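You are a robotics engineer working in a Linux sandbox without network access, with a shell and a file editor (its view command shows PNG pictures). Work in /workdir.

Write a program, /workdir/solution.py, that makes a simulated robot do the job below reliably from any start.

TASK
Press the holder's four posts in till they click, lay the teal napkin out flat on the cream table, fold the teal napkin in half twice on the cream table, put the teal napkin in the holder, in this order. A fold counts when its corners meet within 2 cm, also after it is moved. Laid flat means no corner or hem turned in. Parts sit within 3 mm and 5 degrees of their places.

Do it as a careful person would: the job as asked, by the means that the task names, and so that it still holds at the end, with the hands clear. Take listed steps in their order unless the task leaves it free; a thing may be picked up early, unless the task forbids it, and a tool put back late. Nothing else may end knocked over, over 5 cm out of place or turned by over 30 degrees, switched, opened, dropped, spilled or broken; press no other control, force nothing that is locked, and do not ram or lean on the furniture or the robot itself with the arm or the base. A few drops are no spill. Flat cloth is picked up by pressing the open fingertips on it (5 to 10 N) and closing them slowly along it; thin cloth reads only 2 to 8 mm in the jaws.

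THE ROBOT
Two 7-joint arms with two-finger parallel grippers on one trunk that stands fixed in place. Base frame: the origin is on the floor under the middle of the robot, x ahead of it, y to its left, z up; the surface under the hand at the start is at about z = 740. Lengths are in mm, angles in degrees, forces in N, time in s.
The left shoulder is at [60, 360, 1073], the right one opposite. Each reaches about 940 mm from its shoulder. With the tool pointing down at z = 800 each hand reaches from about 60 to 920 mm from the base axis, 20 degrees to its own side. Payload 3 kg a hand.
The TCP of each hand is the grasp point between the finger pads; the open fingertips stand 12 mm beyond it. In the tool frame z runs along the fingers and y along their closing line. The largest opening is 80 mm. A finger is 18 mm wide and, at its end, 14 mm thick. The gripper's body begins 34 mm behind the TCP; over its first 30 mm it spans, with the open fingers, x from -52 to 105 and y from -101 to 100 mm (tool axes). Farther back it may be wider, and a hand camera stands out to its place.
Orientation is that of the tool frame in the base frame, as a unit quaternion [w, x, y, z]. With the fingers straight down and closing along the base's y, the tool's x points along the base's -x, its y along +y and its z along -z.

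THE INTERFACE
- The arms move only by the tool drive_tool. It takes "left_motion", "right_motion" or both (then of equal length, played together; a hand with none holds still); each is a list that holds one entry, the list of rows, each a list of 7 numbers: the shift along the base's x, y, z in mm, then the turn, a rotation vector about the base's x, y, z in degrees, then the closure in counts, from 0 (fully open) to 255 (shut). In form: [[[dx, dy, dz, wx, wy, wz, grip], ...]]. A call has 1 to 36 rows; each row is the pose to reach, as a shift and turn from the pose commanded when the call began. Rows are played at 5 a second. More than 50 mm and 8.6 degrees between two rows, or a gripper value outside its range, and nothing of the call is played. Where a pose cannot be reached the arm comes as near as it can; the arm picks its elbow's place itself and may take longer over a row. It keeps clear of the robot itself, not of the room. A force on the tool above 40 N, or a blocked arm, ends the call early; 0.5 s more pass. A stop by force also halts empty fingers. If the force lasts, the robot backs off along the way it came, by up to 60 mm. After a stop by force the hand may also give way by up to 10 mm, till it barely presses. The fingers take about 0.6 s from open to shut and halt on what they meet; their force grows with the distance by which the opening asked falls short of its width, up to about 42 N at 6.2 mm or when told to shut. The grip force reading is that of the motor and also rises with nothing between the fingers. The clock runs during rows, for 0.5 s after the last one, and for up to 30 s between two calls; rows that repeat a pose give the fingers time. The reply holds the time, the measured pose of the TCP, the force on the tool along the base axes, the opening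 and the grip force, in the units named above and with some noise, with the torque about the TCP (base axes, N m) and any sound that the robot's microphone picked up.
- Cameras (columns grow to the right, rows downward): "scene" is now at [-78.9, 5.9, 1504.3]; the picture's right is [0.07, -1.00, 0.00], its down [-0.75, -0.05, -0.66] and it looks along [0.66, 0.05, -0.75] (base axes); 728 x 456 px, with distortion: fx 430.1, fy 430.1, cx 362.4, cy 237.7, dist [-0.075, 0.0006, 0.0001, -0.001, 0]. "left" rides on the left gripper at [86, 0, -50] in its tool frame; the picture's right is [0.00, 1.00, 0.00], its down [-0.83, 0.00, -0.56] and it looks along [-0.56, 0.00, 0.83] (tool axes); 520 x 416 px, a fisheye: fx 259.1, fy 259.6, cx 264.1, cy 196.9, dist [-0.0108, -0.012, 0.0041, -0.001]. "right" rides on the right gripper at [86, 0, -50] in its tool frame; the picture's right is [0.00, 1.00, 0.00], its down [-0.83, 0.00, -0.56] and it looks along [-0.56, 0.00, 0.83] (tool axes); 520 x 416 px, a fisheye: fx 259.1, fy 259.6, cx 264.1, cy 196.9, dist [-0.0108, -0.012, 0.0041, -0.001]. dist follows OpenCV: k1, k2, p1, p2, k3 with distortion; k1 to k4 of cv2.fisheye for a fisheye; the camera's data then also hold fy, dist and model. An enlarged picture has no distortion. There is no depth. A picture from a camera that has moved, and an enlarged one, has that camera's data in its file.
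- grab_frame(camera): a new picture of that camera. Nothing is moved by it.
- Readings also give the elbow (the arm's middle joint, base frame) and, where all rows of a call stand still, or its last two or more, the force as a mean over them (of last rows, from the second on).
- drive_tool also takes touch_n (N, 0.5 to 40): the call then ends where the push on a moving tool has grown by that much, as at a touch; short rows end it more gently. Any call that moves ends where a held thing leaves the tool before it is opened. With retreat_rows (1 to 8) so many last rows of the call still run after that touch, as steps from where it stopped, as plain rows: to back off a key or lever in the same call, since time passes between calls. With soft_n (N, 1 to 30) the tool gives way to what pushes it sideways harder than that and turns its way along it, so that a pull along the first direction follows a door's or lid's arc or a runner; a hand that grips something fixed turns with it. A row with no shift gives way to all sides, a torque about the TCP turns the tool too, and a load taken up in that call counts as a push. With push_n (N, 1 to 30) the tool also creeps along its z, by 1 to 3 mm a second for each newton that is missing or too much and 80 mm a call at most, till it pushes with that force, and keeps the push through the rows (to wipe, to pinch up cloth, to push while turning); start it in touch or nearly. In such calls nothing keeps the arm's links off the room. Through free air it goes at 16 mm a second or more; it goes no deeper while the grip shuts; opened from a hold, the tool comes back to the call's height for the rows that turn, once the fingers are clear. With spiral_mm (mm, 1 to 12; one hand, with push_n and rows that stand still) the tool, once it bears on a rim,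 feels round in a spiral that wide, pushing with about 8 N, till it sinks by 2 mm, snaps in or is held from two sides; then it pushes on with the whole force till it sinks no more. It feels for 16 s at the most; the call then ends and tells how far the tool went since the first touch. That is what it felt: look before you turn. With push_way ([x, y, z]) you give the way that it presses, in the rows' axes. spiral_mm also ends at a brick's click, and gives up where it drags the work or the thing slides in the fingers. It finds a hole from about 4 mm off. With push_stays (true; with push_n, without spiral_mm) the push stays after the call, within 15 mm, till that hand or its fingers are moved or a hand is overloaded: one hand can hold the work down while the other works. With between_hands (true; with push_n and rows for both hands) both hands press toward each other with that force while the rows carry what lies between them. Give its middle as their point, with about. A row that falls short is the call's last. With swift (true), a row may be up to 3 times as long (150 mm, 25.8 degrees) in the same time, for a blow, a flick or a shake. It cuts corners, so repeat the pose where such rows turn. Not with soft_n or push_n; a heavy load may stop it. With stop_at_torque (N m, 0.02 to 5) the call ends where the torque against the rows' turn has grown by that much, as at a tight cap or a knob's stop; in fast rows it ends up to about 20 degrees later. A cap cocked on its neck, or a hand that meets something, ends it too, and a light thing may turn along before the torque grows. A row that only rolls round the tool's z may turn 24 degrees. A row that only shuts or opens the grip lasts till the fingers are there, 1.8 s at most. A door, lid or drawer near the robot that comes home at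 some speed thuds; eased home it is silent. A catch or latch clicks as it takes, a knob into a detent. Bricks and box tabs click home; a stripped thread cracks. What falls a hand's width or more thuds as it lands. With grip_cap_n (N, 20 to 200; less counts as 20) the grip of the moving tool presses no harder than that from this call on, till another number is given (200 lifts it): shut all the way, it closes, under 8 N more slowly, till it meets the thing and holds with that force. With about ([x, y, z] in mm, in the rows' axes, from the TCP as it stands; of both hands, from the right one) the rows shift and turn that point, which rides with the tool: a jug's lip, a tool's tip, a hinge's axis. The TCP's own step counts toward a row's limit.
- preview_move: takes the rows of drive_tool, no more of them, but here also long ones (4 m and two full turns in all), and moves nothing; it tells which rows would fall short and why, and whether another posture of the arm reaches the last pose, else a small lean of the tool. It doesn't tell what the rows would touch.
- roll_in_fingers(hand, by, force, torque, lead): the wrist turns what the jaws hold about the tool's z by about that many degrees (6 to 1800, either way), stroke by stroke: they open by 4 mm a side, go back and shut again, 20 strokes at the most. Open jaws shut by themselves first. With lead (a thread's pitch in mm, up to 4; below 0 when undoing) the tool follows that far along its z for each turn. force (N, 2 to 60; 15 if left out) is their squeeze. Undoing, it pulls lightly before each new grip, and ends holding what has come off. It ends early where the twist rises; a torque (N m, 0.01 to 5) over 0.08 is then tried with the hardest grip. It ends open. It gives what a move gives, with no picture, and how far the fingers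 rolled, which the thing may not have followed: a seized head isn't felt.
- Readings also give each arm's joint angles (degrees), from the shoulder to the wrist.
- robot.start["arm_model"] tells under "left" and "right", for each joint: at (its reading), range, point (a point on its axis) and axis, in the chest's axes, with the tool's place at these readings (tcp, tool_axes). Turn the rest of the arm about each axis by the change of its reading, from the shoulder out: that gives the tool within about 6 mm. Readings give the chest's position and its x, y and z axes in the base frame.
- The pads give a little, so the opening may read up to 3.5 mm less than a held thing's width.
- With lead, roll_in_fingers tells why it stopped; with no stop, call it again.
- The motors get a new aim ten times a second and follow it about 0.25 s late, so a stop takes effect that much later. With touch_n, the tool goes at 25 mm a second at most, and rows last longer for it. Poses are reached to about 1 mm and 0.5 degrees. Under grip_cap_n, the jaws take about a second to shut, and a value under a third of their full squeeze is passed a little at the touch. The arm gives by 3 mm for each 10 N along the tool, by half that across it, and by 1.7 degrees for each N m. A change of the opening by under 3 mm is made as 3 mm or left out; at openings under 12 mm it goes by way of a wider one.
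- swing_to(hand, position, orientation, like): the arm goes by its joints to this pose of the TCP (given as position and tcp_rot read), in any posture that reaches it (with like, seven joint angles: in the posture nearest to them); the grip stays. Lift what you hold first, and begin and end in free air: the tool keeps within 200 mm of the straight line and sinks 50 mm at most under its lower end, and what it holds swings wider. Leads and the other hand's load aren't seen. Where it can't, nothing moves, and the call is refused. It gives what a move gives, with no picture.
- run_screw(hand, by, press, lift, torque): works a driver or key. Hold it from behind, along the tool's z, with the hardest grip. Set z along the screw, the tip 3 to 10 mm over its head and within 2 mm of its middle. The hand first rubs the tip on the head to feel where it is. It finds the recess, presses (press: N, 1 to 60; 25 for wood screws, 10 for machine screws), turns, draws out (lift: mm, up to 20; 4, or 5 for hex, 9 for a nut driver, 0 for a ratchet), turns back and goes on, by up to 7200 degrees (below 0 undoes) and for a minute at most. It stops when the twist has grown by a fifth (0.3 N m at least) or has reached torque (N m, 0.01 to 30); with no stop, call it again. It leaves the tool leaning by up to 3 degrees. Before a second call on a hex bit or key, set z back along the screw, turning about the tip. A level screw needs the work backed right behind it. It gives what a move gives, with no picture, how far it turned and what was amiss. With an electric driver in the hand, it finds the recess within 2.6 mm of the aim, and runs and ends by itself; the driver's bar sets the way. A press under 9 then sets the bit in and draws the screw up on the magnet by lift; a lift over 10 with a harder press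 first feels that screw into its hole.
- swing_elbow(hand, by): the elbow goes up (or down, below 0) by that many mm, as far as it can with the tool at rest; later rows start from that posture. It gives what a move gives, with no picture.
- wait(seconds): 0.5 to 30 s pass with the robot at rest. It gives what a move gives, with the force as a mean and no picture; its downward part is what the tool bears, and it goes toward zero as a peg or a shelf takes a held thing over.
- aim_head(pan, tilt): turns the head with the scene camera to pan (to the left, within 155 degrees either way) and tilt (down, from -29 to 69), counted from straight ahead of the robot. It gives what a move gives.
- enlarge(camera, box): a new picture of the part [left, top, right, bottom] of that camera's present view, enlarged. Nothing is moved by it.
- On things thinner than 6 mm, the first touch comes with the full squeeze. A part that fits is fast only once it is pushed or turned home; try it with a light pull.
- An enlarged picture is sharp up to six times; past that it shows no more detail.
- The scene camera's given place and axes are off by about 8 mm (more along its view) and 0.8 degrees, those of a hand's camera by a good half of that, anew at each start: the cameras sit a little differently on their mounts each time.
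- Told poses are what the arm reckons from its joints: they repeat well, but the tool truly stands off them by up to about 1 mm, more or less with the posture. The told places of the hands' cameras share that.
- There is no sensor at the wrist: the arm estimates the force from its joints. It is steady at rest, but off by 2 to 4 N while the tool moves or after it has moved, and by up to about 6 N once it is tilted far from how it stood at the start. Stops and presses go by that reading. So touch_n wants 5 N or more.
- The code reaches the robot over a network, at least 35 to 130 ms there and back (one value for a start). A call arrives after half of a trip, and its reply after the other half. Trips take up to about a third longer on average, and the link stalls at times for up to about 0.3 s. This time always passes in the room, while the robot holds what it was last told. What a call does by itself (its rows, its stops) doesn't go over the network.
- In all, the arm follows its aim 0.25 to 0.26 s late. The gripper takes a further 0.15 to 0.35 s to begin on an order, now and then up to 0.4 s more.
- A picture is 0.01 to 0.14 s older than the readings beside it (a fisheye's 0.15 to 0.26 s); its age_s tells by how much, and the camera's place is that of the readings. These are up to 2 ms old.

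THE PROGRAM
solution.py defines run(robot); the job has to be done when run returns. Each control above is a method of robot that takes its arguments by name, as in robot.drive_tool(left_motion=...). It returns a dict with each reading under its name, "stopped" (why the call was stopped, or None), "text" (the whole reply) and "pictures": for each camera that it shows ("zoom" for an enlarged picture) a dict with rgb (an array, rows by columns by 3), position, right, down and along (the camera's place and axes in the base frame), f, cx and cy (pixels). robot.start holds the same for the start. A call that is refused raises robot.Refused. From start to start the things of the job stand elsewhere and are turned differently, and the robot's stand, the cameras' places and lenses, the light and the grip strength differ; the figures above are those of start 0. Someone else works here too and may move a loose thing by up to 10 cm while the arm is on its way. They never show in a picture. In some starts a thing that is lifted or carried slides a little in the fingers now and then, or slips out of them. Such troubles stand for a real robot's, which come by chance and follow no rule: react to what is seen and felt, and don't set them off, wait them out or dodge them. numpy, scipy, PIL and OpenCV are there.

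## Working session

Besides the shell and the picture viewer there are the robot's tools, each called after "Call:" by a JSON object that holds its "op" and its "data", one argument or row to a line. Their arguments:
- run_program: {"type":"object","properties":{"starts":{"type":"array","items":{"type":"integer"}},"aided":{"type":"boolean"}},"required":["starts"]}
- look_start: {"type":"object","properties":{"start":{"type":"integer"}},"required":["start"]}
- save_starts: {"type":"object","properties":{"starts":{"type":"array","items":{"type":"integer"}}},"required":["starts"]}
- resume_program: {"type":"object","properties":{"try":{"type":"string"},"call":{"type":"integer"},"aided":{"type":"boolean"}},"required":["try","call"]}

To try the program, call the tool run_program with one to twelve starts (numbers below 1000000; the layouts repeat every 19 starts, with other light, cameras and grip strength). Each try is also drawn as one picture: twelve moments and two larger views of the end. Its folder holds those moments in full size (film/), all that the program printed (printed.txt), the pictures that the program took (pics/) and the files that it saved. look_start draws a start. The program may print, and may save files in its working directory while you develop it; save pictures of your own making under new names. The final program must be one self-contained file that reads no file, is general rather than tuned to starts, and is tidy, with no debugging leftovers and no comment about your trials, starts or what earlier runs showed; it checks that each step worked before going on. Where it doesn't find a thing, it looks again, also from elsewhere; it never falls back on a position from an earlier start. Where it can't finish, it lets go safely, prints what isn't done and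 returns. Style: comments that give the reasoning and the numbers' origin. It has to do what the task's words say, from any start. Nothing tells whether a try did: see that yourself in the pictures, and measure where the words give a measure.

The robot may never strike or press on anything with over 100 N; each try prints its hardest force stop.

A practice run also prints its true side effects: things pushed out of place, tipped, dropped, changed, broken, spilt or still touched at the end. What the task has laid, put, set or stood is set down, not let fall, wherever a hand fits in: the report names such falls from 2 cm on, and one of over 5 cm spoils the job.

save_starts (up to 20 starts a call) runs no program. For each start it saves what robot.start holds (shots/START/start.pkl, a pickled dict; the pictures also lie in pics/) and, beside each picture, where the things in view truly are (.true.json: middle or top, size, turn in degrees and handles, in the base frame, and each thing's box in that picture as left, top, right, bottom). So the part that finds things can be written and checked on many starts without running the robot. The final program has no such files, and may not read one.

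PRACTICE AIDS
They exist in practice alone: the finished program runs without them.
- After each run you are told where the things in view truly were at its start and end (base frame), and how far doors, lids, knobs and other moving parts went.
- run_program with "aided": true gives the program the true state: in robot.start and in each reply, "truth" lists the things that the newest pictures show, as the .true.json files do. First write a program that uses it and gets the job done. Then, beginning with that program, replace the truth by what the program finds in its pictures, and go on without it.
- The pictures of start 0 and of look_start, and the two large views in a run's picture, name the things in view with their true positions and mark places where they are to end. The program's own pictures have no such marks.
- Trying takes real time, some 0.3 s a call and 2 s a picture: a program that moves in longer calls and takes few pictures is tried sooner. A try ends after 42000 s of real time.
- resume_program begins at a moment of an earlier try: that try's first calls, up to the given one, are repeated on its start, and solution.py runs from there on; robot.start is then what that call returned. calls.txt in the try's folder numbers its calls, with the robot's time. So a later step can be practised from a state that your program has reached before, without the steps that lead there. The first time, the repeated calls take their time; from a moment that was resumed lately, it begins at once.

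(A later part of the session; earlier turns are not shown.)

```bash
cd /workdir && cat src/c_room.py; ls runs | tail -20; cat /tmp/mk.sh /tmp/last.sh
```

```text
# ---- The work place ----

PARK = {"left": Pose([430.0, 380.0, 1250.0]), "right": Pose([430.0, -330.0, 1250.0])}  # out of the head's view
PARK_JOINTS = (0, -33, 0, 124, 0, 89, 0)
HEAD_AIMS = ((8, 44), (20, 52), (-8, 52), (8, 36))     # the first takes in the whole table
TRAVEL_Z = 890.0    # a carried post's foot then clears the other posts and the crumpled napkin (about 830)
POST_JAWS = 32.0    # leaves 9 mm a side round a post
HOLDER_GRIP_Z = 792.0   # the TCP at a seated post: the hand's body is then 13 mm over the others
# The hand's body with its camera, and the wrist above it (tool axes), from the robot's description.
HAND_BODY = np.array([[x, y, z] for x, y in ((-40, -101), (-52, 0), (-40, 101), (40, 101), (110, 25), (110, -25), (40, -101))
                      for z in (-34, -100)] + [[-55, 0, -200], [55, 0, -200], [0, 55, -200], [0, -55, -200]], float)
HAND_BOXES = [((-40, -101, -100), (40, 101, -34)), ((-52, -30, -100), (110, 30, -34))]    # the same as two boxes


class Room:
    """What is known of the table and the rigid things on it, and safe ways round them."""

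    def __init__(self, robot):
        self.rig = Rig(robot)
        self.cream = {}
        self.table = self.holder = self.block = None
        self.seated = set()     # the holder's holes that have their posts
        self.in_block = []      # the block's seats that may hold a post
        self.lane = 0.0         # the y along which the napkin is worked
        self.home = None        # where the holder stood before it was slid anywhere

    # -- moving --

    def wall_gap(self, pose):
        """How far the hand stays inside the table's edges at the walls, and 5 mm off the counter on its right."""
        own = own_places(pose.p + HAND_BODY @ pose.rot.T, self.table)
        return min(*(np.array(TABLE_SIZE) / 2 - own.max(0)), TABLE_SIZE[1] / 2 + COUNTER_GAP - 5 + own[:, 1].min())

    def leeway(self, pose, jaws):
        """How far hand and fingers stay from the standing posts and from the holder's and the block's rims.

        These all rise from the table, so where a pose is clear, the way straight down to it is clear too.
        """
        posts = [*placed(HOLES, self.holder)[list(self.seated)], *placed(SEATS, self.block)[list(set(self.in_block))]]
        balls = [(*post, z, BALL_RADIUS) for post in posts
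                 for z in np.linspace(HOLDER_Z, POST_FOOT_Z + POST_LENGTH - BALL_RADIUS, 7)]
        # The rims count from 4 mm under their tops, so that fingers may stand on those.
        boxes = placed(rectangle(HOLDER_SIDE, HOLDER_SIDE), self.holder), placed(rectangle(*BLOCK_SIZE), self.block)
        rims = np.vstack([np.linspace(box, np.roll(box, 1, 0), 30).reshape(-1, 2) for box in boxes])
        balls = np.vstack(balls + [np.c_[rims, np.tile([HOLDER_Z - 4, 0.0], (len(rims), 1))]])
        own = (balls[:, :3] - pose.p) @ pose.rot
        span = np.array([FINGER[0] / 2, jaws / 2 + FINGER[1] + 1])
        return min(np.min(np.linalg.norm(own - np.clip(own, low, high), axis=1) - balls[:, 3])
                   for low, high in HAND_BOXES + [(at(-span, -34), at(span, TIP))])

    def clear(self, hand, pose, jaws):
        """Whether a hand may stand there: within reach, its body off walls and table, and 3 mm off the rigid things."""
        return (reaches(hand, pose) and self.wall_gap(pose) > 0 and min(pose.p[2] + HAND_BODY @ pose.rot[2]) > TABLE_Z + 12
                and (pose.p[2] > TRAVEL_Z or self.leeway(pose, jaws) > 3))

    def pose_at(self, hand, p, prefer=None, turns=range(-180, 181, 5), tilts=(0,), spare=0.0):
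        """A pose at p that reach and walls allow, turned and tilted as little as may be; or None."""
        prefer = bearing(hand, p) if prefer is None else prefer
        for tilt in tilts:
            poses = [tilted(p, prefer + turn, tilt) for turn in turns]
            poses = [pose for pose in poses if reaches(hand, pose, spare) and self.wall_gap(pose) > -10]
            if poses:
                return min(poses, key=lambda pose: abs(pose.yaw - prefer) - 4 * min(self.wall_gap(pose), 10))
        return None

    def travel(self, hand, goal, height=TRAVEL_Z, **options):
        """Up, across and down to a pose. False if the hand was stopped or fell short."""
        start = self.rig.pose(hand)
        way = [goal]
        if goal.p[2] < height:
            way.insert(0, goal.at_height(height))
        if start.p[2] < height - 3:
            way.insert(0, start.at_height(height))
        if dist(start.p[:2], goal.p[:2]) < 25 and abs(start.yaw - goal.yaw) < 10:
            way = [goal]
        reply = self.rig.follow({hand: way}, **options)
        self.mind_elbow(hand)
        return not reply["stopped"] and dist(self.rig.pose(hand).p, goal.p) < 8

    def mind_elbow(self, hand):
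        """Untwists the left arm when its elbow, some 70 mm thick, strays toward the wall."""
        if hand == "left" and self.rig.now["left_elbow"][1] > self.table[1] + TABLE_SIZE[1] / 2 - 115:
            self.untwist(0.0)

    def untwist(self, inward):
        """Swivels the left elbow to so many degrees inward of its arm's upright plane."""
        pose, joints = self.rig.pose("left"), list(self.rig.now["left_joint angles"])
        joints[0], joints[2] = -bearing("left", pose.p) - inward, inward
        j = self.rig.now["left_joint angles"][2]  # DEV
        self.rig.swing("left", pose, joints)
        log("      untwist", j, self.rig.now["left_joint angles"][2])  # DEV

    def park(self, hands=HANDS):
        """Takes the hands out of the head's view; by the joints, which also resets the elbows."""
        away = {h: self.rig.pose(h) for h in hands if dist(self.rig.pose(h).p, PARK[h].p) > 10}
        # Such a swing may sink by 50 mm.
        low = {h: pose.at_height(TRAVEL_Z + 55) for h, pose in away.items() if pose.p[2] < TRAVEL_Z + 50}
        if low:
            self.rig.go(low)
        for hand in away:
            self.rig.swing(hand, PARK[hand], PARK_JOINTS)

    def settle(self, hand, goal):
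        """Takes out the millimetre or two by which a long move ends off its goal."""
        for _ in range(3):
            if dist(self.rig.pose(hand).p, goal.p) > 0.5:
                self.rig.go({hand: goal}, rest=1)

    # -- looking --

    def look_from(self, aim):
        """The head's view with that pan and tilt."""
        if dist(self.rig.now["head pan, tilt"], aim) > 1:
            self.rig.note(self.rig.robot.aim_head(pan=aim[0], tilt=aim[1]))
        return self.look("scene")

    def look_closely(self, outline):
        """An enlarged view from the head of that outline on the table."""
        return self.rig.enlarge(self.look("scene"), [at(p, TABLE_Z) for p in outline])

    def look(self, camera):
        view = self.rig.look(camera)
        if camera not in self.cream:
            # Before the table is found: the part ahead of the robot that any table it works at covers.
            area = (placed(rectangle(450, 750), (675, 75, 0)) if self.table is None
                    else placed(rectangle(*TABLE_SIZE), self.table))
            self.cream[camera] = cream_of(view, area)
        return view

    def find_things(self):
        """Table, holder and block from the head's camera, turning the head if one is missing."""
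        for aim in HEAD_AIMS:
            view, cream = self.look_from(aim), self.cream["scene"]
            table = find_table(view, cream)
            holder = None if table is None else find_holder(view, cream, table)
            block = None if holder is None else find_block(view, cream, table, holder)
            if block is not None:
                self.table, self.holder, self.block = table, holder, block
                return view
        raise Trouble("the table, the holder or the posts' block was not found")

    def survey(self):
        """Finds the things, and the cameras' mount errors from the holder's holes seen from several sides."""
        self.park()
        scene = self.find_things()
        sightings = []

        def sight(camera, view):
            holder = find_holder(view, self.cream[camera], self.table)
            if holder is not None:
                holder[2] = self.holder[2] + wrap(holder[2] - self.holder[2], 90)
                if dist(holder[:2], self.holder[:2]) < 60:
                    sightings.extend((camera, view.picture, k, view.project(at(place, HOLDER_Z)))
                                     for k, place in holes_in(view, holder).items())

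        sight("scene", self.rig.enlarge(scene, [at(p, HOLDER_Z) for p in placed(rectangle(400, 400), self.holder)]))
        for hand in HANDS:
            away = heading(bearing(hand, self.holder))
            short = max(0.0, dist(self.holder[:2], SHOULDER[hand][:2]) - 720)
            spot = self.holder[:2] - away * short
            spot[1] = max(spot[1], self.table[1] - TABLE_SIZE[1] / 2 + 150)
            for turn, z in ((40, 950), (-35, 1000), (-115, 1000)):
                self.travel(hand, Pose(at(spot, z), angle_of(away) + turn * SIDE[hand], away * min(short / 8, 15)), rest=1)
                sight(hand, self.look(hand))
            self.park([hand])
        if min(sum(s[0] == camera for s in sightings) for camera in self.rig.mount) < 3:
            return False
        mounts, holder = fit_mounts(sightings, self.holder)
        self.rig.mount.update(mounts)
        self.find_things()
        if dist(holder[:2], self.holder[:2]) < 8:
            self.holder = holder
        return True

    def refind_holder(self, post=None):
        """The holder's pose anew from the head. Its holes keep their numbers, or go by a post's (number, place)."""
        self.park()
        for aim, loaded in itertools.product(HEAD_AIMS, (False, True)):
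            holder = find_holder(self.look_from(aim), self.cream["scene"], self.table, loaded)
            if holder is not None:
                angle = self.holder[2]
                if post and min(dist(hole, post[1]) for hole in placed(HOLES, holder)) < 15:
                    angle += wrap(angle_of(post[1] - holder[:2]) - angle_of(HOLES[post[0]]) - angle)
                self.holder = np.r_[holder[:2], angle + wrap(holder[2] - angle, 90)]
                return
        raise Trouble("the holder is no longer to be seen")

    def refind_block(self):
        """The block's pose anew from the head, unless the closer look before still agrees with that."""
        self.park()
        block = find_block(self.look_from(HEAD_AIMS[0]), self.cream["scene"], self.table, self.holder)
        if block is not None and dist(block[:2], self.block[:2]) > 18:
            self.block = np.r_[block[:2], self.block[2] + wrap(block[2] - self.block[2], 180)]

    def grip_post(self, hand, pose, foot_z):
        """Shuts the jaws on the upright post near that pose, after a last look; False if it isn't there."""
        self.travel(hand, pose.at_height(foot_z + POST_LENGTH + 47), opening=POST_JAWS, rest=1)
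        place, score = find_upright_post(self.look(hand), self.cream[hand], pose.p, foot_z, 16.0)
        if score < POST_SEEN:
            return False
        pose = Pose(at(place, pose.p[2]), pose.yaw, pose.lean)
        above = pose.at_height(foot_z + POST_LENGTH + TIP + 6)
        self.rig.go({hand: above})
        self.settle(hand, above)
        self.rig.go({hand: pose}, touch_n=8)
        if self.rig.pose(hand).p[2] < above.p[2] - 15:     # past the post's top, so it is between the fingers
            self.settle(hand, pose)
            self.rig.set_jaws([hand], 0.0, rows=2)
        log("  grip", hand, pose, "w", self.rig.width(hand), "t", self.rig.now["time_s"])  # DEV
        if not self.holds_post(hand):
            self.let_go_post(hand)
        return self.holds_post(hand)

    def holds_post(self, hand):
        return abs(self.rig.width(hand) - 2 * POST_RADIUS) < 3.0

    def let_go_post(self, hand):
        self.rig.set_jaws([hand], POST_JAWS, rows=3)
        self.rig.go({hand: self.rig.pose(hand).at_height(TRAVEL_Z)}, speed=150)

    def slide_holder(self, goal, near=10.0, square=5.0):
        """Slides the holder by a seated post to within `near` mm and `square` degrees of a pose."""
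        self.refind_holder()
        for _ in range(6 if len(self.seated) > 1 else 2):     # by one post it can hardly be turned
            self.home = self.holder if self.home is None else self.home
            log("  slide: holder", self.holder, "goal", goal, devtruth(self.rig, "napkin holder"), "t", self.rig.now["time_s"])  # DEV
            if dist(self.holder[:2], goal[:2]) < near and abs(self.holder[2] - goal[2]) < square:
                return True
            move = next(filter(None, (self.holder_move(hand, self.holder + part * (goal - self.holder))
                                      for part in (1.0, 0.5) for hand in HANDS[::-1])), None)
            if move is None:
                return False
            (hand, k, start, end), post = move, None
            if self.grip_post(hand, start, POST_FOOT_Z):
                self.rig.go({hand: end}, speed=60)
                log("    slid", start, end, self.rig.force(hand), self.rig.now[hand + "_ft_torque"])  # DEV
                post = (k, self.rig.pose(hand).p[:2]) if self.holds_post(hand) else None
                self.let_go_post(hand)
            self.refind_holder(post)
        return False

    def holder_move(self, hand, goal):
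        """(hand, a post's number, pose at that post, pose at its goal), or None.

        A round post turns in the jaws under about 0.25 N m, so the one is taken about which the
        table's friction has the least moment: in line with the shift, or off it to suit the turn.
        """
        shift, turn = goal[:2] - self.holder[:2], goal[2] - self.holder[2]
        spin = 103.0 ** 2 * math.radians(turn)      # friction acts 103 mm from such a square's middle on average

        def moment(k):
            arms = [placed(HOLES[k], pose) - pose[:2] for pose in (self.holder, goal)]
            return max(abs(spin - left_of(arm) @ shift) for arm in arms)

        for k in sorted(self.seated, key=moment):
            here, there = (at(placed(HOLES[k], pose), HOLDER_GRIP_Z) for pose in (self.holder, goal))
            for swing in sorted(range(-100, 101, 10), key=abs):
                yaw = bearing(hand, here) + swing - turn / 2
                ends = Pose(here, yaw), Pose(there, yaw + turn)
                if all(reaches(hand, pose, 5.0) and self.wall_gap(pose) > 5 for pose in ends):
                    return (hand, k, *ends)
        return None

    def sight_block(self):
        """Takes the block's exact pose from close by, True if it could; if it has been moved, the head finds it again."""
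        for _ in range(3):
            spot = at(self.block, 915.0)
            spot[1] = min(spot[1], self.table[1] + TABLE_SIZE[1] / 2 - 115)
            spot[:2] = within_reach("left", spot, 750.0)
            along = wrap(self.block[2], 180)
            pose = self.pose_at("left", spot, along, tilts=(0, -15))
            if pose is not None and self.travel("left", pose, rest=1):
                view, cream = self.look("left"), self.cream["left"]
                rough = find_block(view, cream, self.table, self.holder)
                if rough is not None:
                    rough[2] = self.block[2] + wrap(rough[2] - self.block[2], 180)
                    exact = refine_block(view, cream, rough)
                    near = dist(rough[:2], self.block[:2]) < 40
                    self.block = rough if exact is None else exact
                    if exact is not None and near:
                        return True
                    continue
            self.refind_block()
        return False

    def level_at(self, p):
        """The height of what lies under a place: the holder's top or the table's."""
        outline = placed(rectangle(HOLDER_SIDE, HOLDER_SIDE), self.holder).astype(np.float32)
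        return HOLDER_Z if cv2.pointPolygonTest(outline, (float(p[0]), float(p[1])), False) > 0 else TABLE_Z

    def bare_table(self):
        """A chart, and its cells of table that bear neither the block nor the napkin."""
        chart, view = Chart(self.table, np.array([360.0, 510.0]), 5.0), self.look("scene")
        teal = view.sample(chart.grid(TABLE_Z + 1), tints(view, self.cream["scene"]))[..., 0] < -0.15
        return chart, (chart.mask(placed(rectangle(*TABLE_SIZE), self.table)) & ~(teal & seen(view, chart.grid(TABLE_Z)))
                       & ~chart.mask(placed(rectangle(*BLOCK_SIZE), self.block)))

    def open_spot(self, radius):
        """A place that both hands reach, with bare table for up to that radius round it."""
        chart, bare = self.bare_table()
        bare &= ~chart.mask(placed(rectangle(HOLDER_SIDE, HOLDER_SIDE), self.holder))
        space, places = ndimage.distance_transform_edt(bare) * chart.step, chart.grid(0)[..., :2]
        for hand in HANDS:
            span = np.linalg.norm(places - SHOULDER[hand][:2], axis=-1)
            space[(span > 740) | (span < 430)] = 0
        score = np.minimum(space, radius) - 0.02 * np.linalg.norm(places - self.holder[:2], axis=-1)
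        return places[np.unravel_index(score.argmax(), score.shape)]


def within_reach(hand, p, radius):
    """The level place nearest to p that lies within that radius of the hand's shoulder."""
    out = np.asarray(p[:2]) - SHOULDER[hand][:2]
    return SHOULDER[hand][:2] + unit(out) * min(np.linalg.norm(out), radius)
097_start11
098_start11
099_start11
100_start11
101_start11
102_start38
102_start39
102_start40
102_start41
102_start43
102_start45
102_start46
102_start49
102_start51
102_start53
102_start54
102_start56
103_start11
104_start11
105_start11
#!/bin/bash
# usage: mk.sh STATE_RUN helper.py <<< body
cd /workdir; { cat src/$2; cat; } > src/z99.py; python3 src/build.py z99.py state=$1
#!/bin/bash
cd /workdir; date; r=$(ls runs | tail -1); src/lg.sh runs/$r ${3:-1,50} 200; tail -5 runs/$r/printed.txt; [ -n "$1" ] && python3 /tmp/sq2.py ${2:-6 0.95} $r:$1
```

```bash
cd /workdir && grep -l -i "untuck\|fling" src/z*.py bak/*/*.py 2>/dev/null | head; cat src/z46.py; for s in 38 49 51 54 56 45; do echo == $s; grep -h "#fold\|#loaded\|SEE fold\|SEE loaded\|misfit" runs/102_start$s/log.txt | cut -c1-200; done
```

```text
def hv(n,tag):
    rig=n.rig; v=n.room.look_from(HEAD_AIMS[0]); P=[p.p for p in n.hands.poses().values()]
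    pts=[p+[0,s*90,0] for p in P for s in (1,-1)]+[at(p+[dx,s*90,0],740) for p in P for s in (1,-1) for dx in (-60,60)]
    keep(n.room,tag,rig.enlarge(v,pts)); C=corners(rig); m=np.mean(P,0)
    log(tag,[rig.width(h) for h in n.hands.pinches],(C-m).round().astype(int).tolist(),'t',rig.now['time_s'])
def up(n,o,x=600):
    H=n.hands; mid=np.array([x,n.room.lane])
    lift=lambda hold: hold.lift_way(mid,TOUCH_Z+420)
    n.take_edge(o,180,NAPKIN,hem_pinch,lambda hold: max(map(abs,hold.yaws.values()))<45 and lift(hold))
    H.carry(lift(Hold(H.poses())),180); H.untwist(); H.draw_taut(Hold(H.poses()).gap+40,6.0)
def path(n,marks,speed,x=600,rest=1):
    hold=Hold(n.hands.poses()); return n.hands.carry([hold.poses(np.array([x+s,n.room.lane]),TOUCH_Z+z) for s,z in marks],speed,rest=rest)
def shake(n,offs):
    r=n.rig.play({h:[(p.moved([dx,0,dz]),0.0) for dx,dz in offs+[(0,0)]] for h,p in n.hands.poses().items()},swift=True)
    hv(n,'swing'); n.rig.wait(2.5); hv(n,'rest')
== 38
SEE fold_first #59 [655. 127.  28.] 377 176 fill 0.955 cell [0.0, 0.85, 0.95] area 63 C 4 | open 0.51 top 755 hems 373 14 371 11 diag 371 372 z [741 745 744 749] t 868
  #fold_first max 373 [[0, 0, 0], [-372, 15, 4], [-371, 1, 3], [-1, -8, 8]]
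 misfit 26
== 49
SEE fold_first #36 [633.  91.  29.] 378 184 fill 0.929 cell [0.0, 0.82, 0.89] area 64 C 4 | open 0.51 top 757 hems 371 15 377 8 diag 370 379 z [742 746 745 741] t 1203
  #fold_first max 379 [[-7, -4, 1], [-378, -11, 5], [-377, 4, 4], [0, 0, 0]]
 misfit 11
SEE fold_second #48 [589.  38.  27.] 188 186 fill 0.937 cell [0.0, 0.0, 0.79] area 33 C 4 | open 0.26 top 760 hems 30 13 6 25 diag 25 10 z [741 747 745 741] t 1270
  #fold_second max 30 [[0, 0, 0], [-22, -20, 6], [-24, -7, 4], [-23, -11, 0]]
 misfit 8
SEE loaded #61 [ 585. -231.   -2.] 189 186 fill 0.916 cell [0.0, 0.0, 0.84] area 32 C 4 | open 0.25 top 781 hems 24 10 7 22 diag 21 8 z [759 767 761 759] t 1364
  #loaded max 24 [[0, 0, 0], [-19, -13, 8], [-20, -5, 2], [-19, -12, 0]]
== 51
SEE fold_first #65 [642.  97.  29.] 374 179 fill 0.94 cell [0.0, 0.76, 0.94] area 63 C 4 | open 0.51 top 769 hems 374 8 370 12 diag 371 374 z [746 741 742 751] t 1182
  #fold_first max 374 [[-374, -4, 5], [0, 0, 0], [-3, -7, 1], [-373, -14, 10]]
 misfit 19
SEE fold_second #77 [591.  45.  26.] 195 186 fill 0.912 cell [0.0, 0.0, 0.78] area 33 C 4 | open 0.26 top 777 hems 10 20 21 12 diag 15 13 z [747 741 741 751] t 1253
  #fold_second max 21 [[5, 6, 6], [0, 0, 0], [18, 9, 0], [6, -5, 10]]
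 misfit 13
SEE loaded #90 [ 588. -213.   -4.] 189 184 fill 0.897 cell [0.0, 0.0, 0.77] area 31 C 3 | open 0.24 top 783 hems 9 4 15 11 diag 7 18 z [766 759 759 770] t 1351
  #loaded max 18 [[5, 1, 7], [0, 0, 0], [4, 0, 0], [14, -4, 11]]
== 54
SEE fold_first #54 [595.  99.  27.] 369 182 fill 0.91 cell [0.0, 0.56, 0.86] area 61 C 4 | open 0.48 top 776 hems 357 16 371 13 diag 371 357 z [743 746 741 741] t 911
  #fold_first max 371 [[371, -6, 2], [14, 6, 5], [0, 0, 0], [371, 6, 0]]
 misfit 14
SEE fold_second #66 [533.  15. -68.] 183 182 fill 0.92 cell [0.0, 0.0, 0.36] area 31 C 2 | open 0.24 top 778 hems 23 2 18 13 diag 22 20 z [741 745 744 742] t 970
  #fold_second max 23 [[0, 0, 0], [-14, -17, 4], [-16, -15, 3], [-12, 3, 1]]
 misfit 18
SEE loaded #79 [ 593. -248.    2.] 190 190 fill 0.879 cell [0.0, 0.0, 0.17] area 32 C 1 | open 0.24 top 789 hems 13 6 18 10 diag 10 22 z [759 764 761 760] t 1066
  #loaded max 22 [[0, 0, 0], [3, -12, 5], [6, -8, 2], [2, 10, 1]]
SEE loaded #84 [ 589. -368.  -86.] 193 187 fill 0.88 cell [0.0, 0.0, 0.18] area 32 C 1 | open 0.24 top 786 hems 14 6 20 11 diag 11 24 z [759 764 761 760] t 1187
  #loaded max 24 [[0, 0, 0], [4, -12, 5], [7, -8, 2], [1, 11, 1]]
SEE loaded #89 [ 588. -367.  -85.] 193 185 fill 0.886 cell [0.0, 0.0, 0.17] area 32 C 1 | open 0.24 top 785 hems 14 6 19 10 diag 11 22 z [759 764 761 760] t 1300
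  #loaded max 22 [[0, 0, 0], [4, -12, 5], [7, -8, 2], [2, 10, 1]]
== 56
SEE fold_first #30 [629. 106.  28.] 376 178 fill 0.948 cell [0.0, 0.76, 0.93] area 63 C 4 | open 0.51 top 763 hems 26 372 13 375 diag 372 375 z [741 742 742 745] t 865
  #fold_first max 375 [[0, 0, 0], [0, -26, 1], [371, -23, 1], [375, -11, 4]]
 misfit 22
== 45
SEE fold_first #72 [602. 183.  27.] 385 189 fill 0.913 cell [0.0, 0.78, 0.89] area 67 C 3 | open 0.51 top 756 hems 13 356 19 361 diag 346 371 z [743 741 741 742] t 1000
  #fold_first max 371 [[10, 8, 2], [0, 0, 0], [355, -19, 0], [369, -32, 1]]
 misfit 18
SEE fold_second #84 [538. 106. -61.] 199 195 fill 0.894 cell [0.0, 0.0, 0.78] area 35 C 2 | open 0.28 top 759 hems 5 21 40 33 diag 23 31 z [746 742 742 741] t 1068
  #fold_second max 40 [[25, 21, 5], [22, 22, 1], [9, 38, 1], [0, 0, 0]]
 misfit 20
```

```bash
mkdir -p /tmp/s && cd /tmp/s && cat > chain.py <<'E'
import numpy as np
g=9810.; N=16; h=23.25
def sim(rows,crease,vt,c,tau=0.17,dt=4e-4,T=None,trace=False,mu=0.4):
    """rows: B x R x 2 (s,z) at 5 Hz, row 0 = start. crease: B (deg, + = flap points to +s)"""
    B=len(rows); R=rows.shape[1]; T=T or 0.2*(R-1)+0.7
    rest=np.zeros((B,N-2)); rest[:,-1]=np.radians(crease)
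    ang=np.concatenate([np.zeros((B,1)),np.cumsum(rest,1)],1)
    d=h*(-1j)*np.exp(1j*ang)
    Z=rows[...,0]+1j*rows[...,1]
    p=Z[:,:1]+np.concatenate([np.zeros((B,1)),np.cumsum(d,1)],1); v=np.zeros_like(p); hand=Z[:,0].copy()
    kb=(np.ones(B)*c)[:,None]**3*g/h/h; ks=1.2e6; kd=(g/(np.ones(B)*vt)**2)[:,None]; y=np.radians(57)
    lean=np.full(B,np.nan); where=np.full(B,np.nan); out=[]; old=None
    for i in range(int(T/dt)):
        t=i*dt/0.2; k=min(int(t),R-2); aim=Z[:,k]+min(t-k,1)*(Z[:,k+1]-Z[:,k])
        hv=(aim-hand)/tau; hand=hand+hv*dt; p[:,0]=hand; v[:,0]=hv
        d=p[:,1:]-p[:,:-1]; L=np.abs(d); u=d/L; dv=(v[:,1:]-v[:,:-1])*u.conj()
        f=(ks*(L-h)+300*dv.real)*u
        th=np.angle(u[:,1:]*u[:,:-1].conj()); 
        if old is not None: th=old+(th-old+np.pi)%(2*np.pi)-np.pi
        old=th; rest=np.clip(rest,th-y,th+y); w=dv.imag/h
        M=kb*(th-rest+0.01*(w[:,1:]-w[:,:-1])); S=np.zeros((B,N-1)); S[:,1:]+=M; S[:,:-1]-=M
        f+=S/h*1j*u
        vm=(v[:,1:]+v[:,:-1])/2*u.conj(); dr=-kd*np.abs(vm)*(1j*vm.imag+0.05*vm.real)*u/2
        a=np.zeros_like(p); a[:,:-1]+=f+dr; a[:,1:]+=dr-f; a[:,-1]*=2; a-=1j*g
        v+=a*dt
        pen=np.maximum(-(p.imag/dt+v.imag),0); vx=v.real; v=np.sign(vx)*np.maximum(np.abs(vx)-mu*pen,0)+1j*(v.imag+pen)
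        p+=v*dt
        new=np.isnan(lean)&(pen[:,-3:].max(1)>0)
        if new.any(): lean[new]=-np.degrees(np.angle(1j*(p[new,-2]-p[new,-4]))); where[new]=p[new,-1].real
        if trace and i%250==0: out.append(p.copy())
    ok=(p[:,-2]-p[:,-1]).real>5
    return ok,lean,where,p,out
def rows_of(marks,speed,R=None):
    m=np.array(marks,float); s=np.r_[0,np.cumsum(np.linalg.norm(np.diff(m,axis=0),axis=1))]
    n=int(np.ceil(s[-1]/(speed/5))); t=np.linspace(0,s[-1],n+1)
    return np.c_[np.interp(t,s,m[:,0]),np.interp(t,s,m[:,1])]
def pad(rs):
    R=max(map(len,rs)); return np.array([np.vstack([r,np.tile(r[-1],(R-len(r),1))]) for r in map(np.array,rs)],float)
if __name__=='__main__':
    import itertools,time
    H=349
    T={'static':rows_of([(-140,H+8),(-50,H-28),(25,H-72),(224,H-244)],200),
       'fast':rows_of([(-140,H+8),(-50,H-28),(25,H-72),(224,H-244)],750),
       'fast2':[(-140,H+30),(10,H+25),(130,H-65),(224,H-180),(224,H-244)],
       'fast3':[(-140,H+60),(0,H+10),(120,H-80),(224,H-180),(224,H-244)],
       'swing1':[(10,H+30),(-140,H+30),(-140,H+30),(0,H-20),(120,H-110),(224,H-215),(224,H-244)],
       'swing2':[(160,H+30),(10,H+30),(-140,H+30),(0,H-20),(120,H-110),(224,H-215),(224,H-244)],
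       'swing2b':[(160,H+30),(10,H+30),(-140,H+30),(-20,H-60),(90,H-160),(224,H-225),(224,H-244)],
       'swing2c':[(160,H+30),(10,H+30),(-140,H+30),(10,H+20),(110,H-90),(200,H-210),(224,H-244)],
       'swing3':[(-140,H+30),(10,H+30),(160,H+30),(10,H+30),(-140,H+30),(0,H-20),(120,H-110),(224,H-215),(224,H-244)]}
    cr=[20,30,40,50,60,70,80,90,100,110,123]; P=list(itertools.product((1000,1500,2500),(14,20)))
    cases=list(itertools.product(T,P,cr)); t0=time.time()
    ok,lean,where,p,_=sim(pad([T[k] for k,_,_ in cases]),np.array([c[2] for c in cases]),np.array([c[1][0] for c in cases]),np.array([c[1][1] for c in cases]))
    sh=(len(T),len(P),len(cr)); ok,lean,where,e=ok.reshape(sh),lean.reshape(sh),where.reshape(sh),p[:,-1].real.reshape(sh)
    print(P,time.time()-t0)
    for i,k in enumerate(T): print(k.ljust(8),' | '.join(''.join('+' if o else '.' for o in ok[i,j])+' %3d %4d %4d'%(lean[i,j,2],where[i,j,2],e[i,j,0]) for j in range(len(P))))
E
python3 chain.py
```

```text
[(1000, 14), (1000, 20), (1500, 14), (1500, 20), (2500, 14), (2500, 20)] 4.017657041549683
static   +++++++++++   3 -137  -73 | ++++++.....   6 -135  -73 | +++++++++++   3 -137  -71 | ++++++.....   6 -135  -72 | +++++++++++   3 -137  -71 | ++++++.....   6 -135  -73
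fast     ...........   0 -138   -8 | ...........   4 -135   -7 | ...........   0 -139   -4 | ...........   4 -135   -1 | ...........   0 -139    6 | ...........   4 -135    9
fast2    +++++++++++  35  -84  -24 | +++++++....  33  -82  -25 | +++++++++++  41  -76   10 | ++++++++...  40  -76   11 | +++++++++++  45  -67   49 | ++++++++++.  45  -68   49
fast3    +++++++++++  34 -104  -27 | ++++++++...  34 -101  -27 | +++++++++++  39  -97    5 | +++++++++..  41  -95    6 | +++++++++++  44  -88   39 | +++++++++++  45  -88   40
swing1   +++++++++++  47 -147  -37 | +++++++++++  49 -147  -38 | +++++++++++  51 -147   -8 | +++++++++++  52 -147   -8 | +++++++++++  52 -147   42 | +++++++++++  53 -147   43
swing2   ........... -15  -40    7 | ......+++++ -10  -44    6 | +++++++++++  68 -133   -7 | +++++++++++  64 -135   -9 | +++++++++++  59 -134   35 | +++++++++++  58 -135   36
swing2b  ........... -24   11   88 | ..........+ -23    9   90 | ........... -17  -38   16 | ........... -15  -41   16 | +++++++++++  -8  -89   11 | +++++++++++  -5  -97    6
swing2c  +++++++++++  59 -114  -50 | +++++++++++  59 -115  -50 | +++++++++++  61 -122  -21 | +++++++++++  58 -123  -21 | +++++++++++  57 -124   22 | +++++++++++  57 -124   23
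swing3   ........... -24  -10    4 | ........... -19  -14    4 | +++++++++++  -1  -68   -7 | +++++++++++   8  -81   -9 | +++++++++++  49 -134   42 | +++++++++++  50 -131   42
```

```bash
cd /workdir && cat src/z46.py > src/z47.py && cat >> src/z47.py <<'E'
def crease(n,hand,place,inward,jaws):
    H=n.hands
    P={hand:Pinch(place+(jaws/2-6)*inward,angle_of(inward)+90,jaws,jaws/2*inward,step=LAYER)}
    poses=H.plan(P,lambda hold:[hold.poses(hold.middle,860)])
    if not poses: return log('no plan',hand)
    H.hover(P,poses); H.pinch(poses); H.shift(-17*UP,speed=50); H.let_go(); n.room.park()
def rows_at(n,marks,x0=600,way=-1):
    hold=Hold(n.hands.poses()); return [hold.poses(np.array([x0+way*s,n.room.lane]),TOUCH_Z+z) for s,z in marks]
def land(n,tag,fast,slow,way=-1):
    H=n.hands; rig=n.rig
    H.carry(rows_at(n,[(60,300),(fast or slow)[0]],way=way),200,rest=8)
    rig.look('scene'); C=corners(rig); m=np.mean([p.p for p in H.poses().values()],0); log(' hang',(C-m).round().astype(int).tolist())
    t=rig.now['time_s']
    if fast:
        R=rows_at(n,fast[1:],way=way); rig.play({h:[(r[h],0.0) for r in R] for h in HANDS},swift=True)
        log(' swift took',round(rig.now['time_s']-t,2),'for',len(R),[dist(rig.pose(h).p,R[-1][h].p) for h in HANDS])
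    if slow: H.carry(rows_at(n,slow,way=way),160,rest=2)
    v=rig.look('scene'); C=corners(rig); low=C[np.argsort(C[:,2])[:2]]; low=low[np.argsort(-low[:,1])]
    v=rig.enlarge(v,[c+[a,b,0] for c in low for a in (-70,70) for b in (-60,60)]); keep(n.room,tag,v)
    out=[]
    for c,s in zip(low,(1,-1)):
        o=unit([-way,s]); f=find_tip(v,n.room.cream['scene'],c[:2],o); out.append((c.round().astype(int).tolist(),f and (round((c[:2]-f[0])@o),f[1])))
    log(tag,out,[rig.width(h) for h in HANDS])
E
/tmp/mk.sh 088_start11 z47.py <<'E'
def run(robot):
    room=Room(robot); restore(room); room.in_block=[1,2,3]; n=Napkin(room)
    o=n.see('a'); C=corners(n.rig)[:,:2]; far=C[np.argsort(-C[:,0])[:2]]; L,R=far[np.argsort(-far[:,1])]; m=C.mean(0)
    crease(n,'left',L,unit(m-L),42.0)
    al=unit(L-R); inw=left_of(al); inw*=np.sign(inw@(m-R))
    crease(n,'right',R+9*al,inw,54.0)
    o=n.see('a'); up(n,o); H=335
    st=[(-140,H+30),(-140,H+8),(-50,H-28),(25,H-72),(170,H-190)]
    land(n,'a',None,st)
    land(n,'a',[(-140,H+60),(0,H+10),(100,H-80),(130,H-120)],[(170,H-190)])
    land(n,'a',[(5,H+30),(-140,H+30),(-140,H+30),(-5,H-20),(105,H-105),(135,H-135)],[(170,H-190)])
    land(n,'a',[(150,H+30),(5,H+30),(-140,H+30),(5,H+20),(100,H-88),(140,H-150)],[(170,H-190)])
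    land(n,'a',None,st)
E
cd /tmp/s && cat > opt.py <<'E'
from chain import *
import itertools,time
H=349; rng=np.random.default_rng(0)
P=[(1100,22,.17),(1500,28,.12),(2200,28,.21),(1500,34,.17)]; cr=[0,60,85,110]
def fix(x):
    r=x.reshape(-1,2).copy(); r[:,0]=np.clip(r[:,0],-140,200); r[:,1]=np.clip(r[:,1],150,H+60); r[0,1]=max(r[0,1],H+15)
    for i in range(1,len(r)):
        d=r[i]-r[i-1]; r[i]=r[i-1]+d*min(1,145/max(np.linalg.norm(d),1))
    return r
m=np.array([(5,H+30),(-140,H+30),(-140,H+30),(-5,H-10),(105,H-95),(135,H-135)],float).ravel(); s=np.full(12,35.)
for it in range(14):
    X=[fix(m+s*rng.standard_normal(12)*(i>0)) for i in range(60)]; sc=np.zeros(60); info=[]
    for vt,c,tau in P:
        rs=pad([np.vstack([x,np.linspace(x[-1],(215,H-200),4)[1:]]) for x in X for _ in cr])
        ok,lean,where,p,_=sim(rs,np.tile(cr,60),vt,c,tau,T=2.1)
        ok=ok.reshape(60,-1); lean=np.nan_to_num(lean.reshape(60,-1)); sc+=ok@[2,1,1,1]+np.minimum(lean[:,1:].mean(1),80)/30; info.append((ok[0].astype(int).tolist(),int(lean[0,2])))
    e=np.array(X).reshape(60,-1)[np.argsort(-sc)[:10]]; m=e.mean(0); s=0.6*s+0.4*e.std(0)+1
    print(it,sc[0].round(1),sc.max().round(1),(fix(m)-[0,H]).round().astype(int).tolist(),info,flush=True)
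E
nohup python3 opt.py > opt.txt 2>&1 &
```

```text
2612 lines
```

Call:
{"op": "resume_program", "data": {
  "try": "088_start11",
  "call": 213,
  "aided": true
}}

```text
start 11: the program ran to its end; ended at 416 s after 47 calls; force stops 0; side effects: nh napkin is still touched; picture: runs/106_start11/film.png
truly, at the start (base frame, mm): napkin holder middle [669.0, -214.0, 749.0], turned -94.0 degrees; beech post middle [608.0, 372.0, 778.0], turned -101.0 degrees; beech post middle [657.0, 362.0, 778.0], turned -101.0 degrees; beech post middle [706.0, 352.0, 778.0], turned -101.0 degrees; beech post middle [755.0, 342.0, 778.0], turned -101.0 degrees; teal napkin middle [649.0, 181.0, 763.0], its own corners [[565.0, 176.0, 741.0], [666.0, 65.0, 741.0], [644.0, 150.0, 794.0], [603.0, 307.0, 741.0]], 20% lying open; cream table top [770.0, 20.0, 740.0], turned -90.0 degrees; holder top [669.0, -214.0, 758.0], turned -94.0 degrees; drilled block middle [682.0, 357.0, 749.0], turned -101.0 degrees
truly, at the end (base frame, mm): napkin holder middle [658.0, -333.0, 749.0], turned -92.0 degrees; beech post middle [608.0, 373.0, 778.0], turned -101.0 degrees; beech post middle [657.0, 363.0, 778.0], turned -101.0 degrees; beech post middle [706.0, 354.0, 778.0], turned -99.0 degrees; beech post middle [661.0, -211.0, 779.0], turned -120.0 degrees; teal napkin middle [557.0, 92.0, 785.0], its own corners [[721.0, 282.0, 744.0], [432.0, 243.0, 876.0], [427.0, -56.0, 868.0], [719.0, -88.0, 745.0]], 77% lying open; cream table top [770.0, 20.0, 740.0], turned -90.0 degrees; holder top [658.0, -333.0, 758.0], turned -92.0 degrees; drilled block middle [682.0, 358.0, 749.0], turned -101.0 degrees
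```

```bash
/tmp/last.sh a "3 0.75"; tail -4 /tmp/s/opt.txt
```

```text
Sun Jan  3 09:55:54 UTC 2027
SEE a #0 [665. 76. 0.] 379 363 fill 0.936 cell [0.74, 0.93, 0.95] area 129 C 3 | open 0.97 top 755 hems 369 370 364 352 diag 525 504 z [742 752 741 741] t 350
no plan left
no plan right
SEE a #1 [665. 76. 0.] 379 363 fill 0.936 cell [0.74, 0.93, 0.95] area 129 C 3 | open 0.97 top 755 hems 369 370 364 352 diag 525 504 z [742 752 741 741] t 350
 shift left [-4.5 3. ] 0.97
 end left [-2.1 4.3] [(1, 2, 4)]
 shift right [-3. 0.] 0.97
 end right [-0.7 0.7] [(2, 2, 2)]
 pinch <[476.9 233.8 752.9] yaw 0 lean [-6. -0.]> <[478.3 -75.8 752. ] yaw 0> off [ 1.2 0.2 -0.1] [ 1.9 0.3 -0.1] F [7.2 6.9] w [1.8, 2] t 366.8
 @held 266 [1.8, 2] [[364, 60, -30], [-3, 14, -19], [-3, -268, -29], [359, -306, -30]]
 taut 266 287 [-5. 3.] [-1.2 0.4]
 hang [[26, 199, -339], [3, 158, -17], [-1, -157, -19], [9, -163, -341]]
a [([722, 283, 743], (19, (18))), ([720, -87, 744], (28, (16)))] [1.8, 2]
 hang [[27, 199, -340], [3, 158, -18], [0, -157, -19], [13, -163, -341]]
 swift took 2.4 for 3 [0.4146741967158459, 1.5675904037855388]
a [([651, 286, 742], (29, (0))), ([649, -83, 745], None)] [1.8, 2]
 hang [[36, 197, -343], [1, 157, -19], [-3, -155, -24], [21, -166, -342]]
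 swift took 3 for 5 [0.6212021385499866, 1.09024328239539]
a [([679, 283, 742], None), ([670, -86, 745], None)] [1.8, 2]
 hang [[41, 197, -344], [1, 157, -19], [-3, -152, -25], [28, -167, -343]]
 swift took 3.1 for 5 [0.5883348399891963, 0.7623316358648926]
a [([656, 277, 742], None), ([652, -90, 744], None)] [1.8, 2]
 hang [[25, 200, -340], [3, 158, -17], [0, -156, -21], [12, -164, -341]]
a [([721, 282, 744], (18, (21))), ([719, -88, 745], (30, (16)))] [1.8, 2]
10 28.9 29.1 [[55, 35], [-33, -7], [-138, 15], [6, 12], [-39, -120], [97, -144]] [([1, 1, 1, 1], 59), ([1, 1, 1, 1], 83), ([1, 1, 1, 1], 64), ([1, 1, 1, 1], 65)]
11 29.0 29.0 [[70, 39], [-35, -4], [-139, 15], [6, 10], [-48, -118], [87, -144]] [([1, 1, 1, 1], 59), ([1, 1, 1, 1], 84), ([1, 1, 1, 1], 65), ([1, 1, 1, 1], 66)]
12 29.0 29.1 [[67, 42], [-31, 4], [-138, 14], [6, 10], [-55, -115], [78, -140]] [([1, 1, 1, 1], 60), ([1, 1, 1, 1], 84), ([1, 1, 1, 1], 65), ([1, 1, 1, 1], 66)]
13 29.0 29.1 [[73, 40], [-23, -6], [-138, 15], [6, 10], [-58, -112], [75, -142]] [([1, 1, 1, 1], 59), ([1, 1, 1, 1], 85), ([1, 1, 1, 1], 65), ([1, 1, 1, 1], 66)]
```

View /workdir/v/a.png

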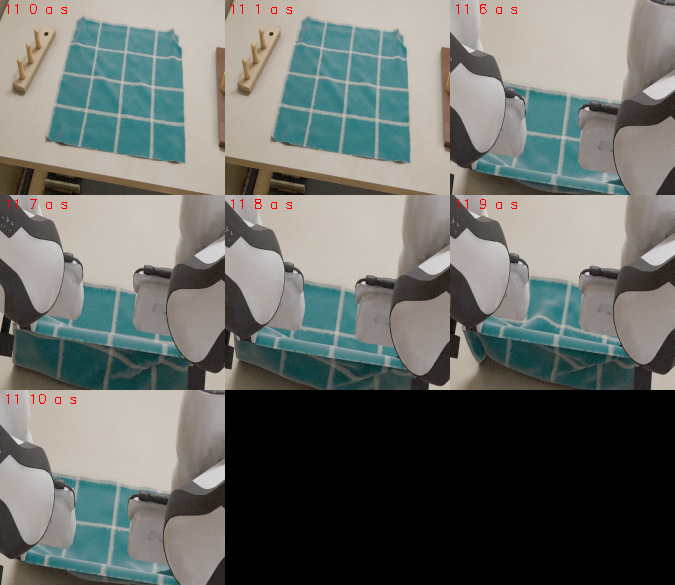

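```bash
cd /workdir && python3 - <<'E'
s=open('src/z47.py').read()
s=s.replace("def up(n,o,x=600):","def up(n,o,x=600,facing=180):").replace("n.take_edge(o,180,NAPKIN","assert n.take_edge(o,facing,NAPKIN").replace("x0=600","x0=620")
s=s.replace("""    t=rig.now['time_s']
    if fast:
        R=rows_at(n,fast[1:],way=way); rig.play""","""    if fast:
        R=rows_at(n,fast[1:],way=way); rig.wait(0.5); t=rig.now['time_s']; rig.play""")
s+='''
def tow(n,x,by):
    P={h:Pose([x,n.room.lane+SIDE[h]*140,TOUCH_Z+12]) for h in HANDS}; H=n.hands
    n.rig.go({h:p.at_height(900) for h,p in P.items()},opening=0.0); H.descend(P); H.press(5.0,HANDS)
    n.rig.go({h:n.rig.pose(h).moved([by,0,0]) for h in HANDS},speed=30,push_n=5.0,push_way=STRAIGHT_DOWN); H.shift(40*UP,HANDS); n.room.park()
'''
open('src/z47.py','w').write(s)
E
/tmp/mk.sh 088_start11 z47.py <<'E'
def run(robot):
    room=Room(robot); restore(room); room.in_block=[1,2,3]; n=Napkin(room)
    o=n.see('b'); C=corners(n.rig)[:,:2]; far=C[np.argsort(C[:,0])[:2]]; L,R=far[np.argsort(-far[:,1])]; m=C.mean(0)
    crease(n,'left',L-6*unit(m-L),unit(m-L),42.0)
    al=unit(L-R); inw=left_of(al); inw*=np.sign(inw@(m-R))
    crease(n,'right',R+9*al,inw,54.0)
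    o=n.see('a'); tow(n,540,-36)
    o=n.see('a'); up(n,o,facing=0); H=338
    st=[(-140,H+30),(-140,H+8),(-50,H-28),(25,H-72),(170,H-190)]
    land(n,'a',None,st,1)
    land(n,'a',[(-140,H+60),(0,H+10),(80,H-80)],[(170,H-190)],1)
    land(n,'a',[(5,H+30),(-140,H+30),(-140,H+30),(-5,H-20),(80,H-105)],[(170,H-190)],1)
    land(n,'a',[(73,H+40),(-23,H+10),(-138,H+15),(6,H+10),(-40,H-112),(75,H-142)],[(170,H-190)],1)
    land(n,'a',None,st,1)
E
```

```text
2617 lines
```

Call:
{"op": "resume_program", "data": {
  "try": "088_start11",
  "call": 213,
  "aided": true
}}

```text
start 11: the program crashed; ended at 421 s after 42 calls; force stops 0; side effects: none; picture: runs/107_start11/film.png
truly, at the start (base frame, mm): napkin holder middle [669.0, -214.0, 749.0], turned -94.0 degrees; beech post middle [608.0, 372.0, 778.0], turned -101.0 degrees; beech post middle [657.0, 362.0, 778.0], turned -101.0 degrees; beech post middle [706.0, 352.0, 778.0], turned -101.0 degrees; beech post middle [755.0, 342.0, 778.0], turned -101.0 degrees; teal napkin middle [649.0, 181.0, 763.0], its own corners [[565.0, 176.0, 741.0], [666.0, 65.0, 741.0], [644.0, 150.0, 794.0], [603.0, 307.0, 741.0]], 20% lying open; cream table top [770.0, 20.0, 740.0], turned -90.0 degrees; holder top [669.0, -214.0, 758.0], turned -94.0 degrees; drilled block middle [682.0, 357.0, 749.0], turned -101.0 degrees
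truly, at the end (base frame, mm): napkin holder middle [658.0, -333.0, 749.0], turned -92.0 degrees; beech post middle [608.0, 373.0, 778.0], turned -101.0 degrees; beech post middle [657.0, 363.0, 778.0], turned -101.0 degrees; beech post middle [706.0, 354.0, 778.0], turned -99.0 degrees; beech post middle [661.0, -211.0, 779.0], turned -120.0 degrees; teal napkin middle [624.0, 82.0, 742.0], its own corners [[811.0, 267.0, 742.0], [452.0, 248.0, 756.0], [450.0, -105.0, 741.0], [802.0, -100.0, 745.0]], 96% lying open; cream table top [770.0, 20.0, 740.0], turned -90.0 degrees; holder top [658.0, -333.0, 758.0], turned -92.0 degrees
Traceback (most recent call last):
  File "solution.py", line 2612, in run
    try: _run(robot)
         ~~~~^^^^^^^
  File "solution.py", line 2600, in run
    o=n.see('a'); up(n,o,facing=0); H=338
                  ~~^^^^^^^^^^^^^^
  File "solution.py", line 2559, in up
    assert n.take_edge(o,facing,NAPKIN,hem_pinch,lambda hold: max(map(abs,hold.yaws.values()))<45 and lift(hold))
           ~~~~~~~~~~~^^^^^^^^^^^^^^^^^^^^^^^^^^^^^^^^^^^^^^^^^^^^^^^^^^^^^^^^^^^^^^^^^^^^^^^^^^^^^^^^^^^^^^^^^^^
AssertionError
```

```bash
/tmp/last.sh a "3 1.3"
```

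```text
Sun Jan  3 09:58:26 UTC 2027
SEE b #0 [665. 76. 0.] 379 363 fill 0.936 cell [0.74, 0.93, 0.95] area 129 C 3 | open 0.97 top 755 hems 369 370 364 352 diag 525 504 z [742 752 741 741] t 350
 pinch <[481.5 256.7 752.9] yaw 46 lean [-4.2 -4.3]> off [ 1. 0.4 -0.1] F [5.7] w [1.5] t 365.2
 pinch <[497. -97.9 752. ] yaw 90> off [1.5 0.2 0.1] F [8.1] w [11] t 392.2
SEE a #1 [665. 76. 0.] 374 364 fill 0.93 cell [0.76, 0.91, 0.95] area 127 C 2 | open 0.96 top 756 hems 359 353 350 360 diag 518 487 z [743 756 741 742] t 402
SEE a #2 [631. 76. -0.] 374 364 fill 0.938 cell [0.75, 0.92, 0.94] area 128 C 3 | open 0.96 top 756 hems 360 353 352 367 diag 518 494 z [742 756 741 745] t 421
 no edge None {'left': [((0.9873202113631129), <[814. 228.7 752. ] yaw -0>), ((8.164707404471008), <[814. 228.7 752.9] yaw -0 lean [ 6. -0.]>), ((16.372386459204904), <[814. 228.7 753.6] yaw -0 lean [
                  ~~^^^^^^^^^^^^^^
  File "solution.py", line 2559, in up
    assert n.take_edge(o,facing,NAPKIN,hem_pinch,lambda hold: max(map(abs,hold.yaws.values()))<45 and lift(hold))
           ~~~~~~~~~~~^^^^^^^^^^^^^^^^^^^^^^^^^^^^^^^^^^^^^^^^^^^^^^^^^^^^^^^^^^^^^^^^^^^^^^^^^^^^^^^^^^^^^^^^^^^
AssertionError
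```

View /workdir/v/a.png

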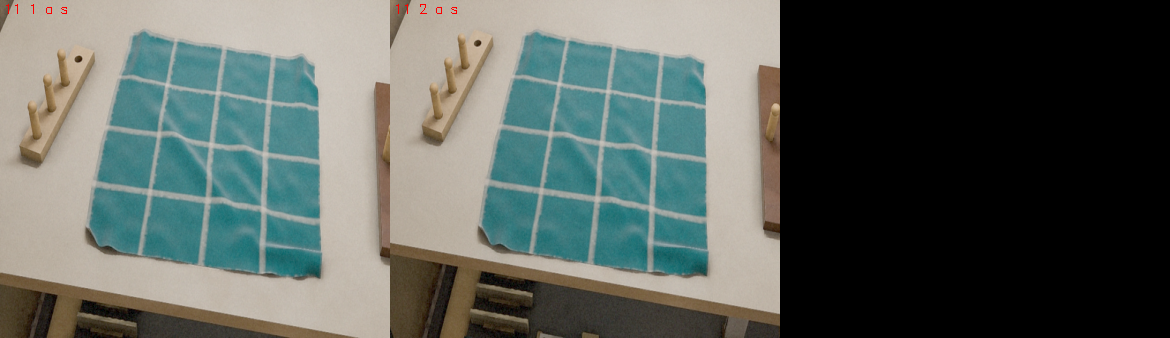

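```bash
cd /workdir && sed -i 's/x0=620/x0=600/' src/z47.py && /tmp/mk.sh 088_start11 z47.py <<'E'
def run(robot):
    room=Room(robot); restore(room); room.in_block=[1,2,3]; n=Napkin(room)
    tow(n,550,-70)
    o=n.see('a'); up(n,o,facing=0); H=338
    st=[(-140,H+30),(-140,H+8),(-50,H-28),(25,H-72),(170,H-190)]
    land(n,'a',None,st)
    land(n,'a',None,st)
    land(n,'a',[(-140,H+60),(0,H+10),(80,H-80)],[(170,H-190)])
    land(n,'a',[(5,H+30),(-140,H+30),(-140,H+30),(-5,H-20),(80,H-105)],[(170,H-190)])
    land(n,'a',[(73,H+40),(-23,H+10),(-138,H+15),(6,H+10),(-40,H-112),(75,H-142)],[(170,H-190)])
    land(n,'a',None,st)
E
```

```text
2614 lines
```

Call:
{"op": "resume_program", "data": {
  "try": "088_start11",
  "call": 213,
  "aided": true
}}

```text
start 11: the program ran to its end; ended at 446 s after 62 calls; force stops 0; side effects: nh napkin is still touched; picture: runs/108_start11/film.png
truly, at the start (base frame, mm): napkin holder middle [669.0, -214.0, 749.0], turned -94.0 degrees; beech post middle [608.0, 372.0, 778.0], turned -101.0 degrees; beech post middle [657.0, 362.0, 778.0], turned -101.0 degrees; beech post middle [706.0, 352.0, 778.0], turned -101.0 degrees; beech post middle [755.0, 342.0, 778.0], turned -101.0 degrees; teal napkin middle [649.0, 181.0, 763.0], its own corners [[565.0, 176.0, 741.0], [666.0, 65.0, 741.0], [644.0, 150.0, 794.0], [603.0, 307.0, 741.0]], 20% lying open; cream table top [770.0, 20.0, 740.0], turned -90.0 degrees; holder top [669.0, -214.0, 758.0], turned -94.0 degrees; drilled block middle [682.0, 357.0, 749.0], turned -101.0 degrees
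truly, at the end (base frame, mm): napkin holder middle [658.0, -333.0, 749.0], turned -92.0 degrees; beech post middle [608.0, 373.0, 778.0], turned -101.0 degrees; beech post middle [657.0, 363.0, 778.0], turned -101.0 degrees; beech post middle [706.0, 354.0, 778.0], turned -99.0 degrees; beech post middle [661.0, -211.0, 779.0], turned -120.0 degrees; teal napkin middle [503.0, 78.0, 787.0], its own corners [[428.0, 243.0, 875.0], [657.0, 237.0, 741.0], [655.0, -116.0, 741.0], [426.0, -71.0, 879.0]], 69% lying open; cream table top [770.0, 20.0, 740.0], turned -90.0 degrees; holder top [658.0, -333.0, 758.0], turned -92.0 degrees; drilled block middle [682.0, 358.0, 749.0], turned -101.0 degrees
```

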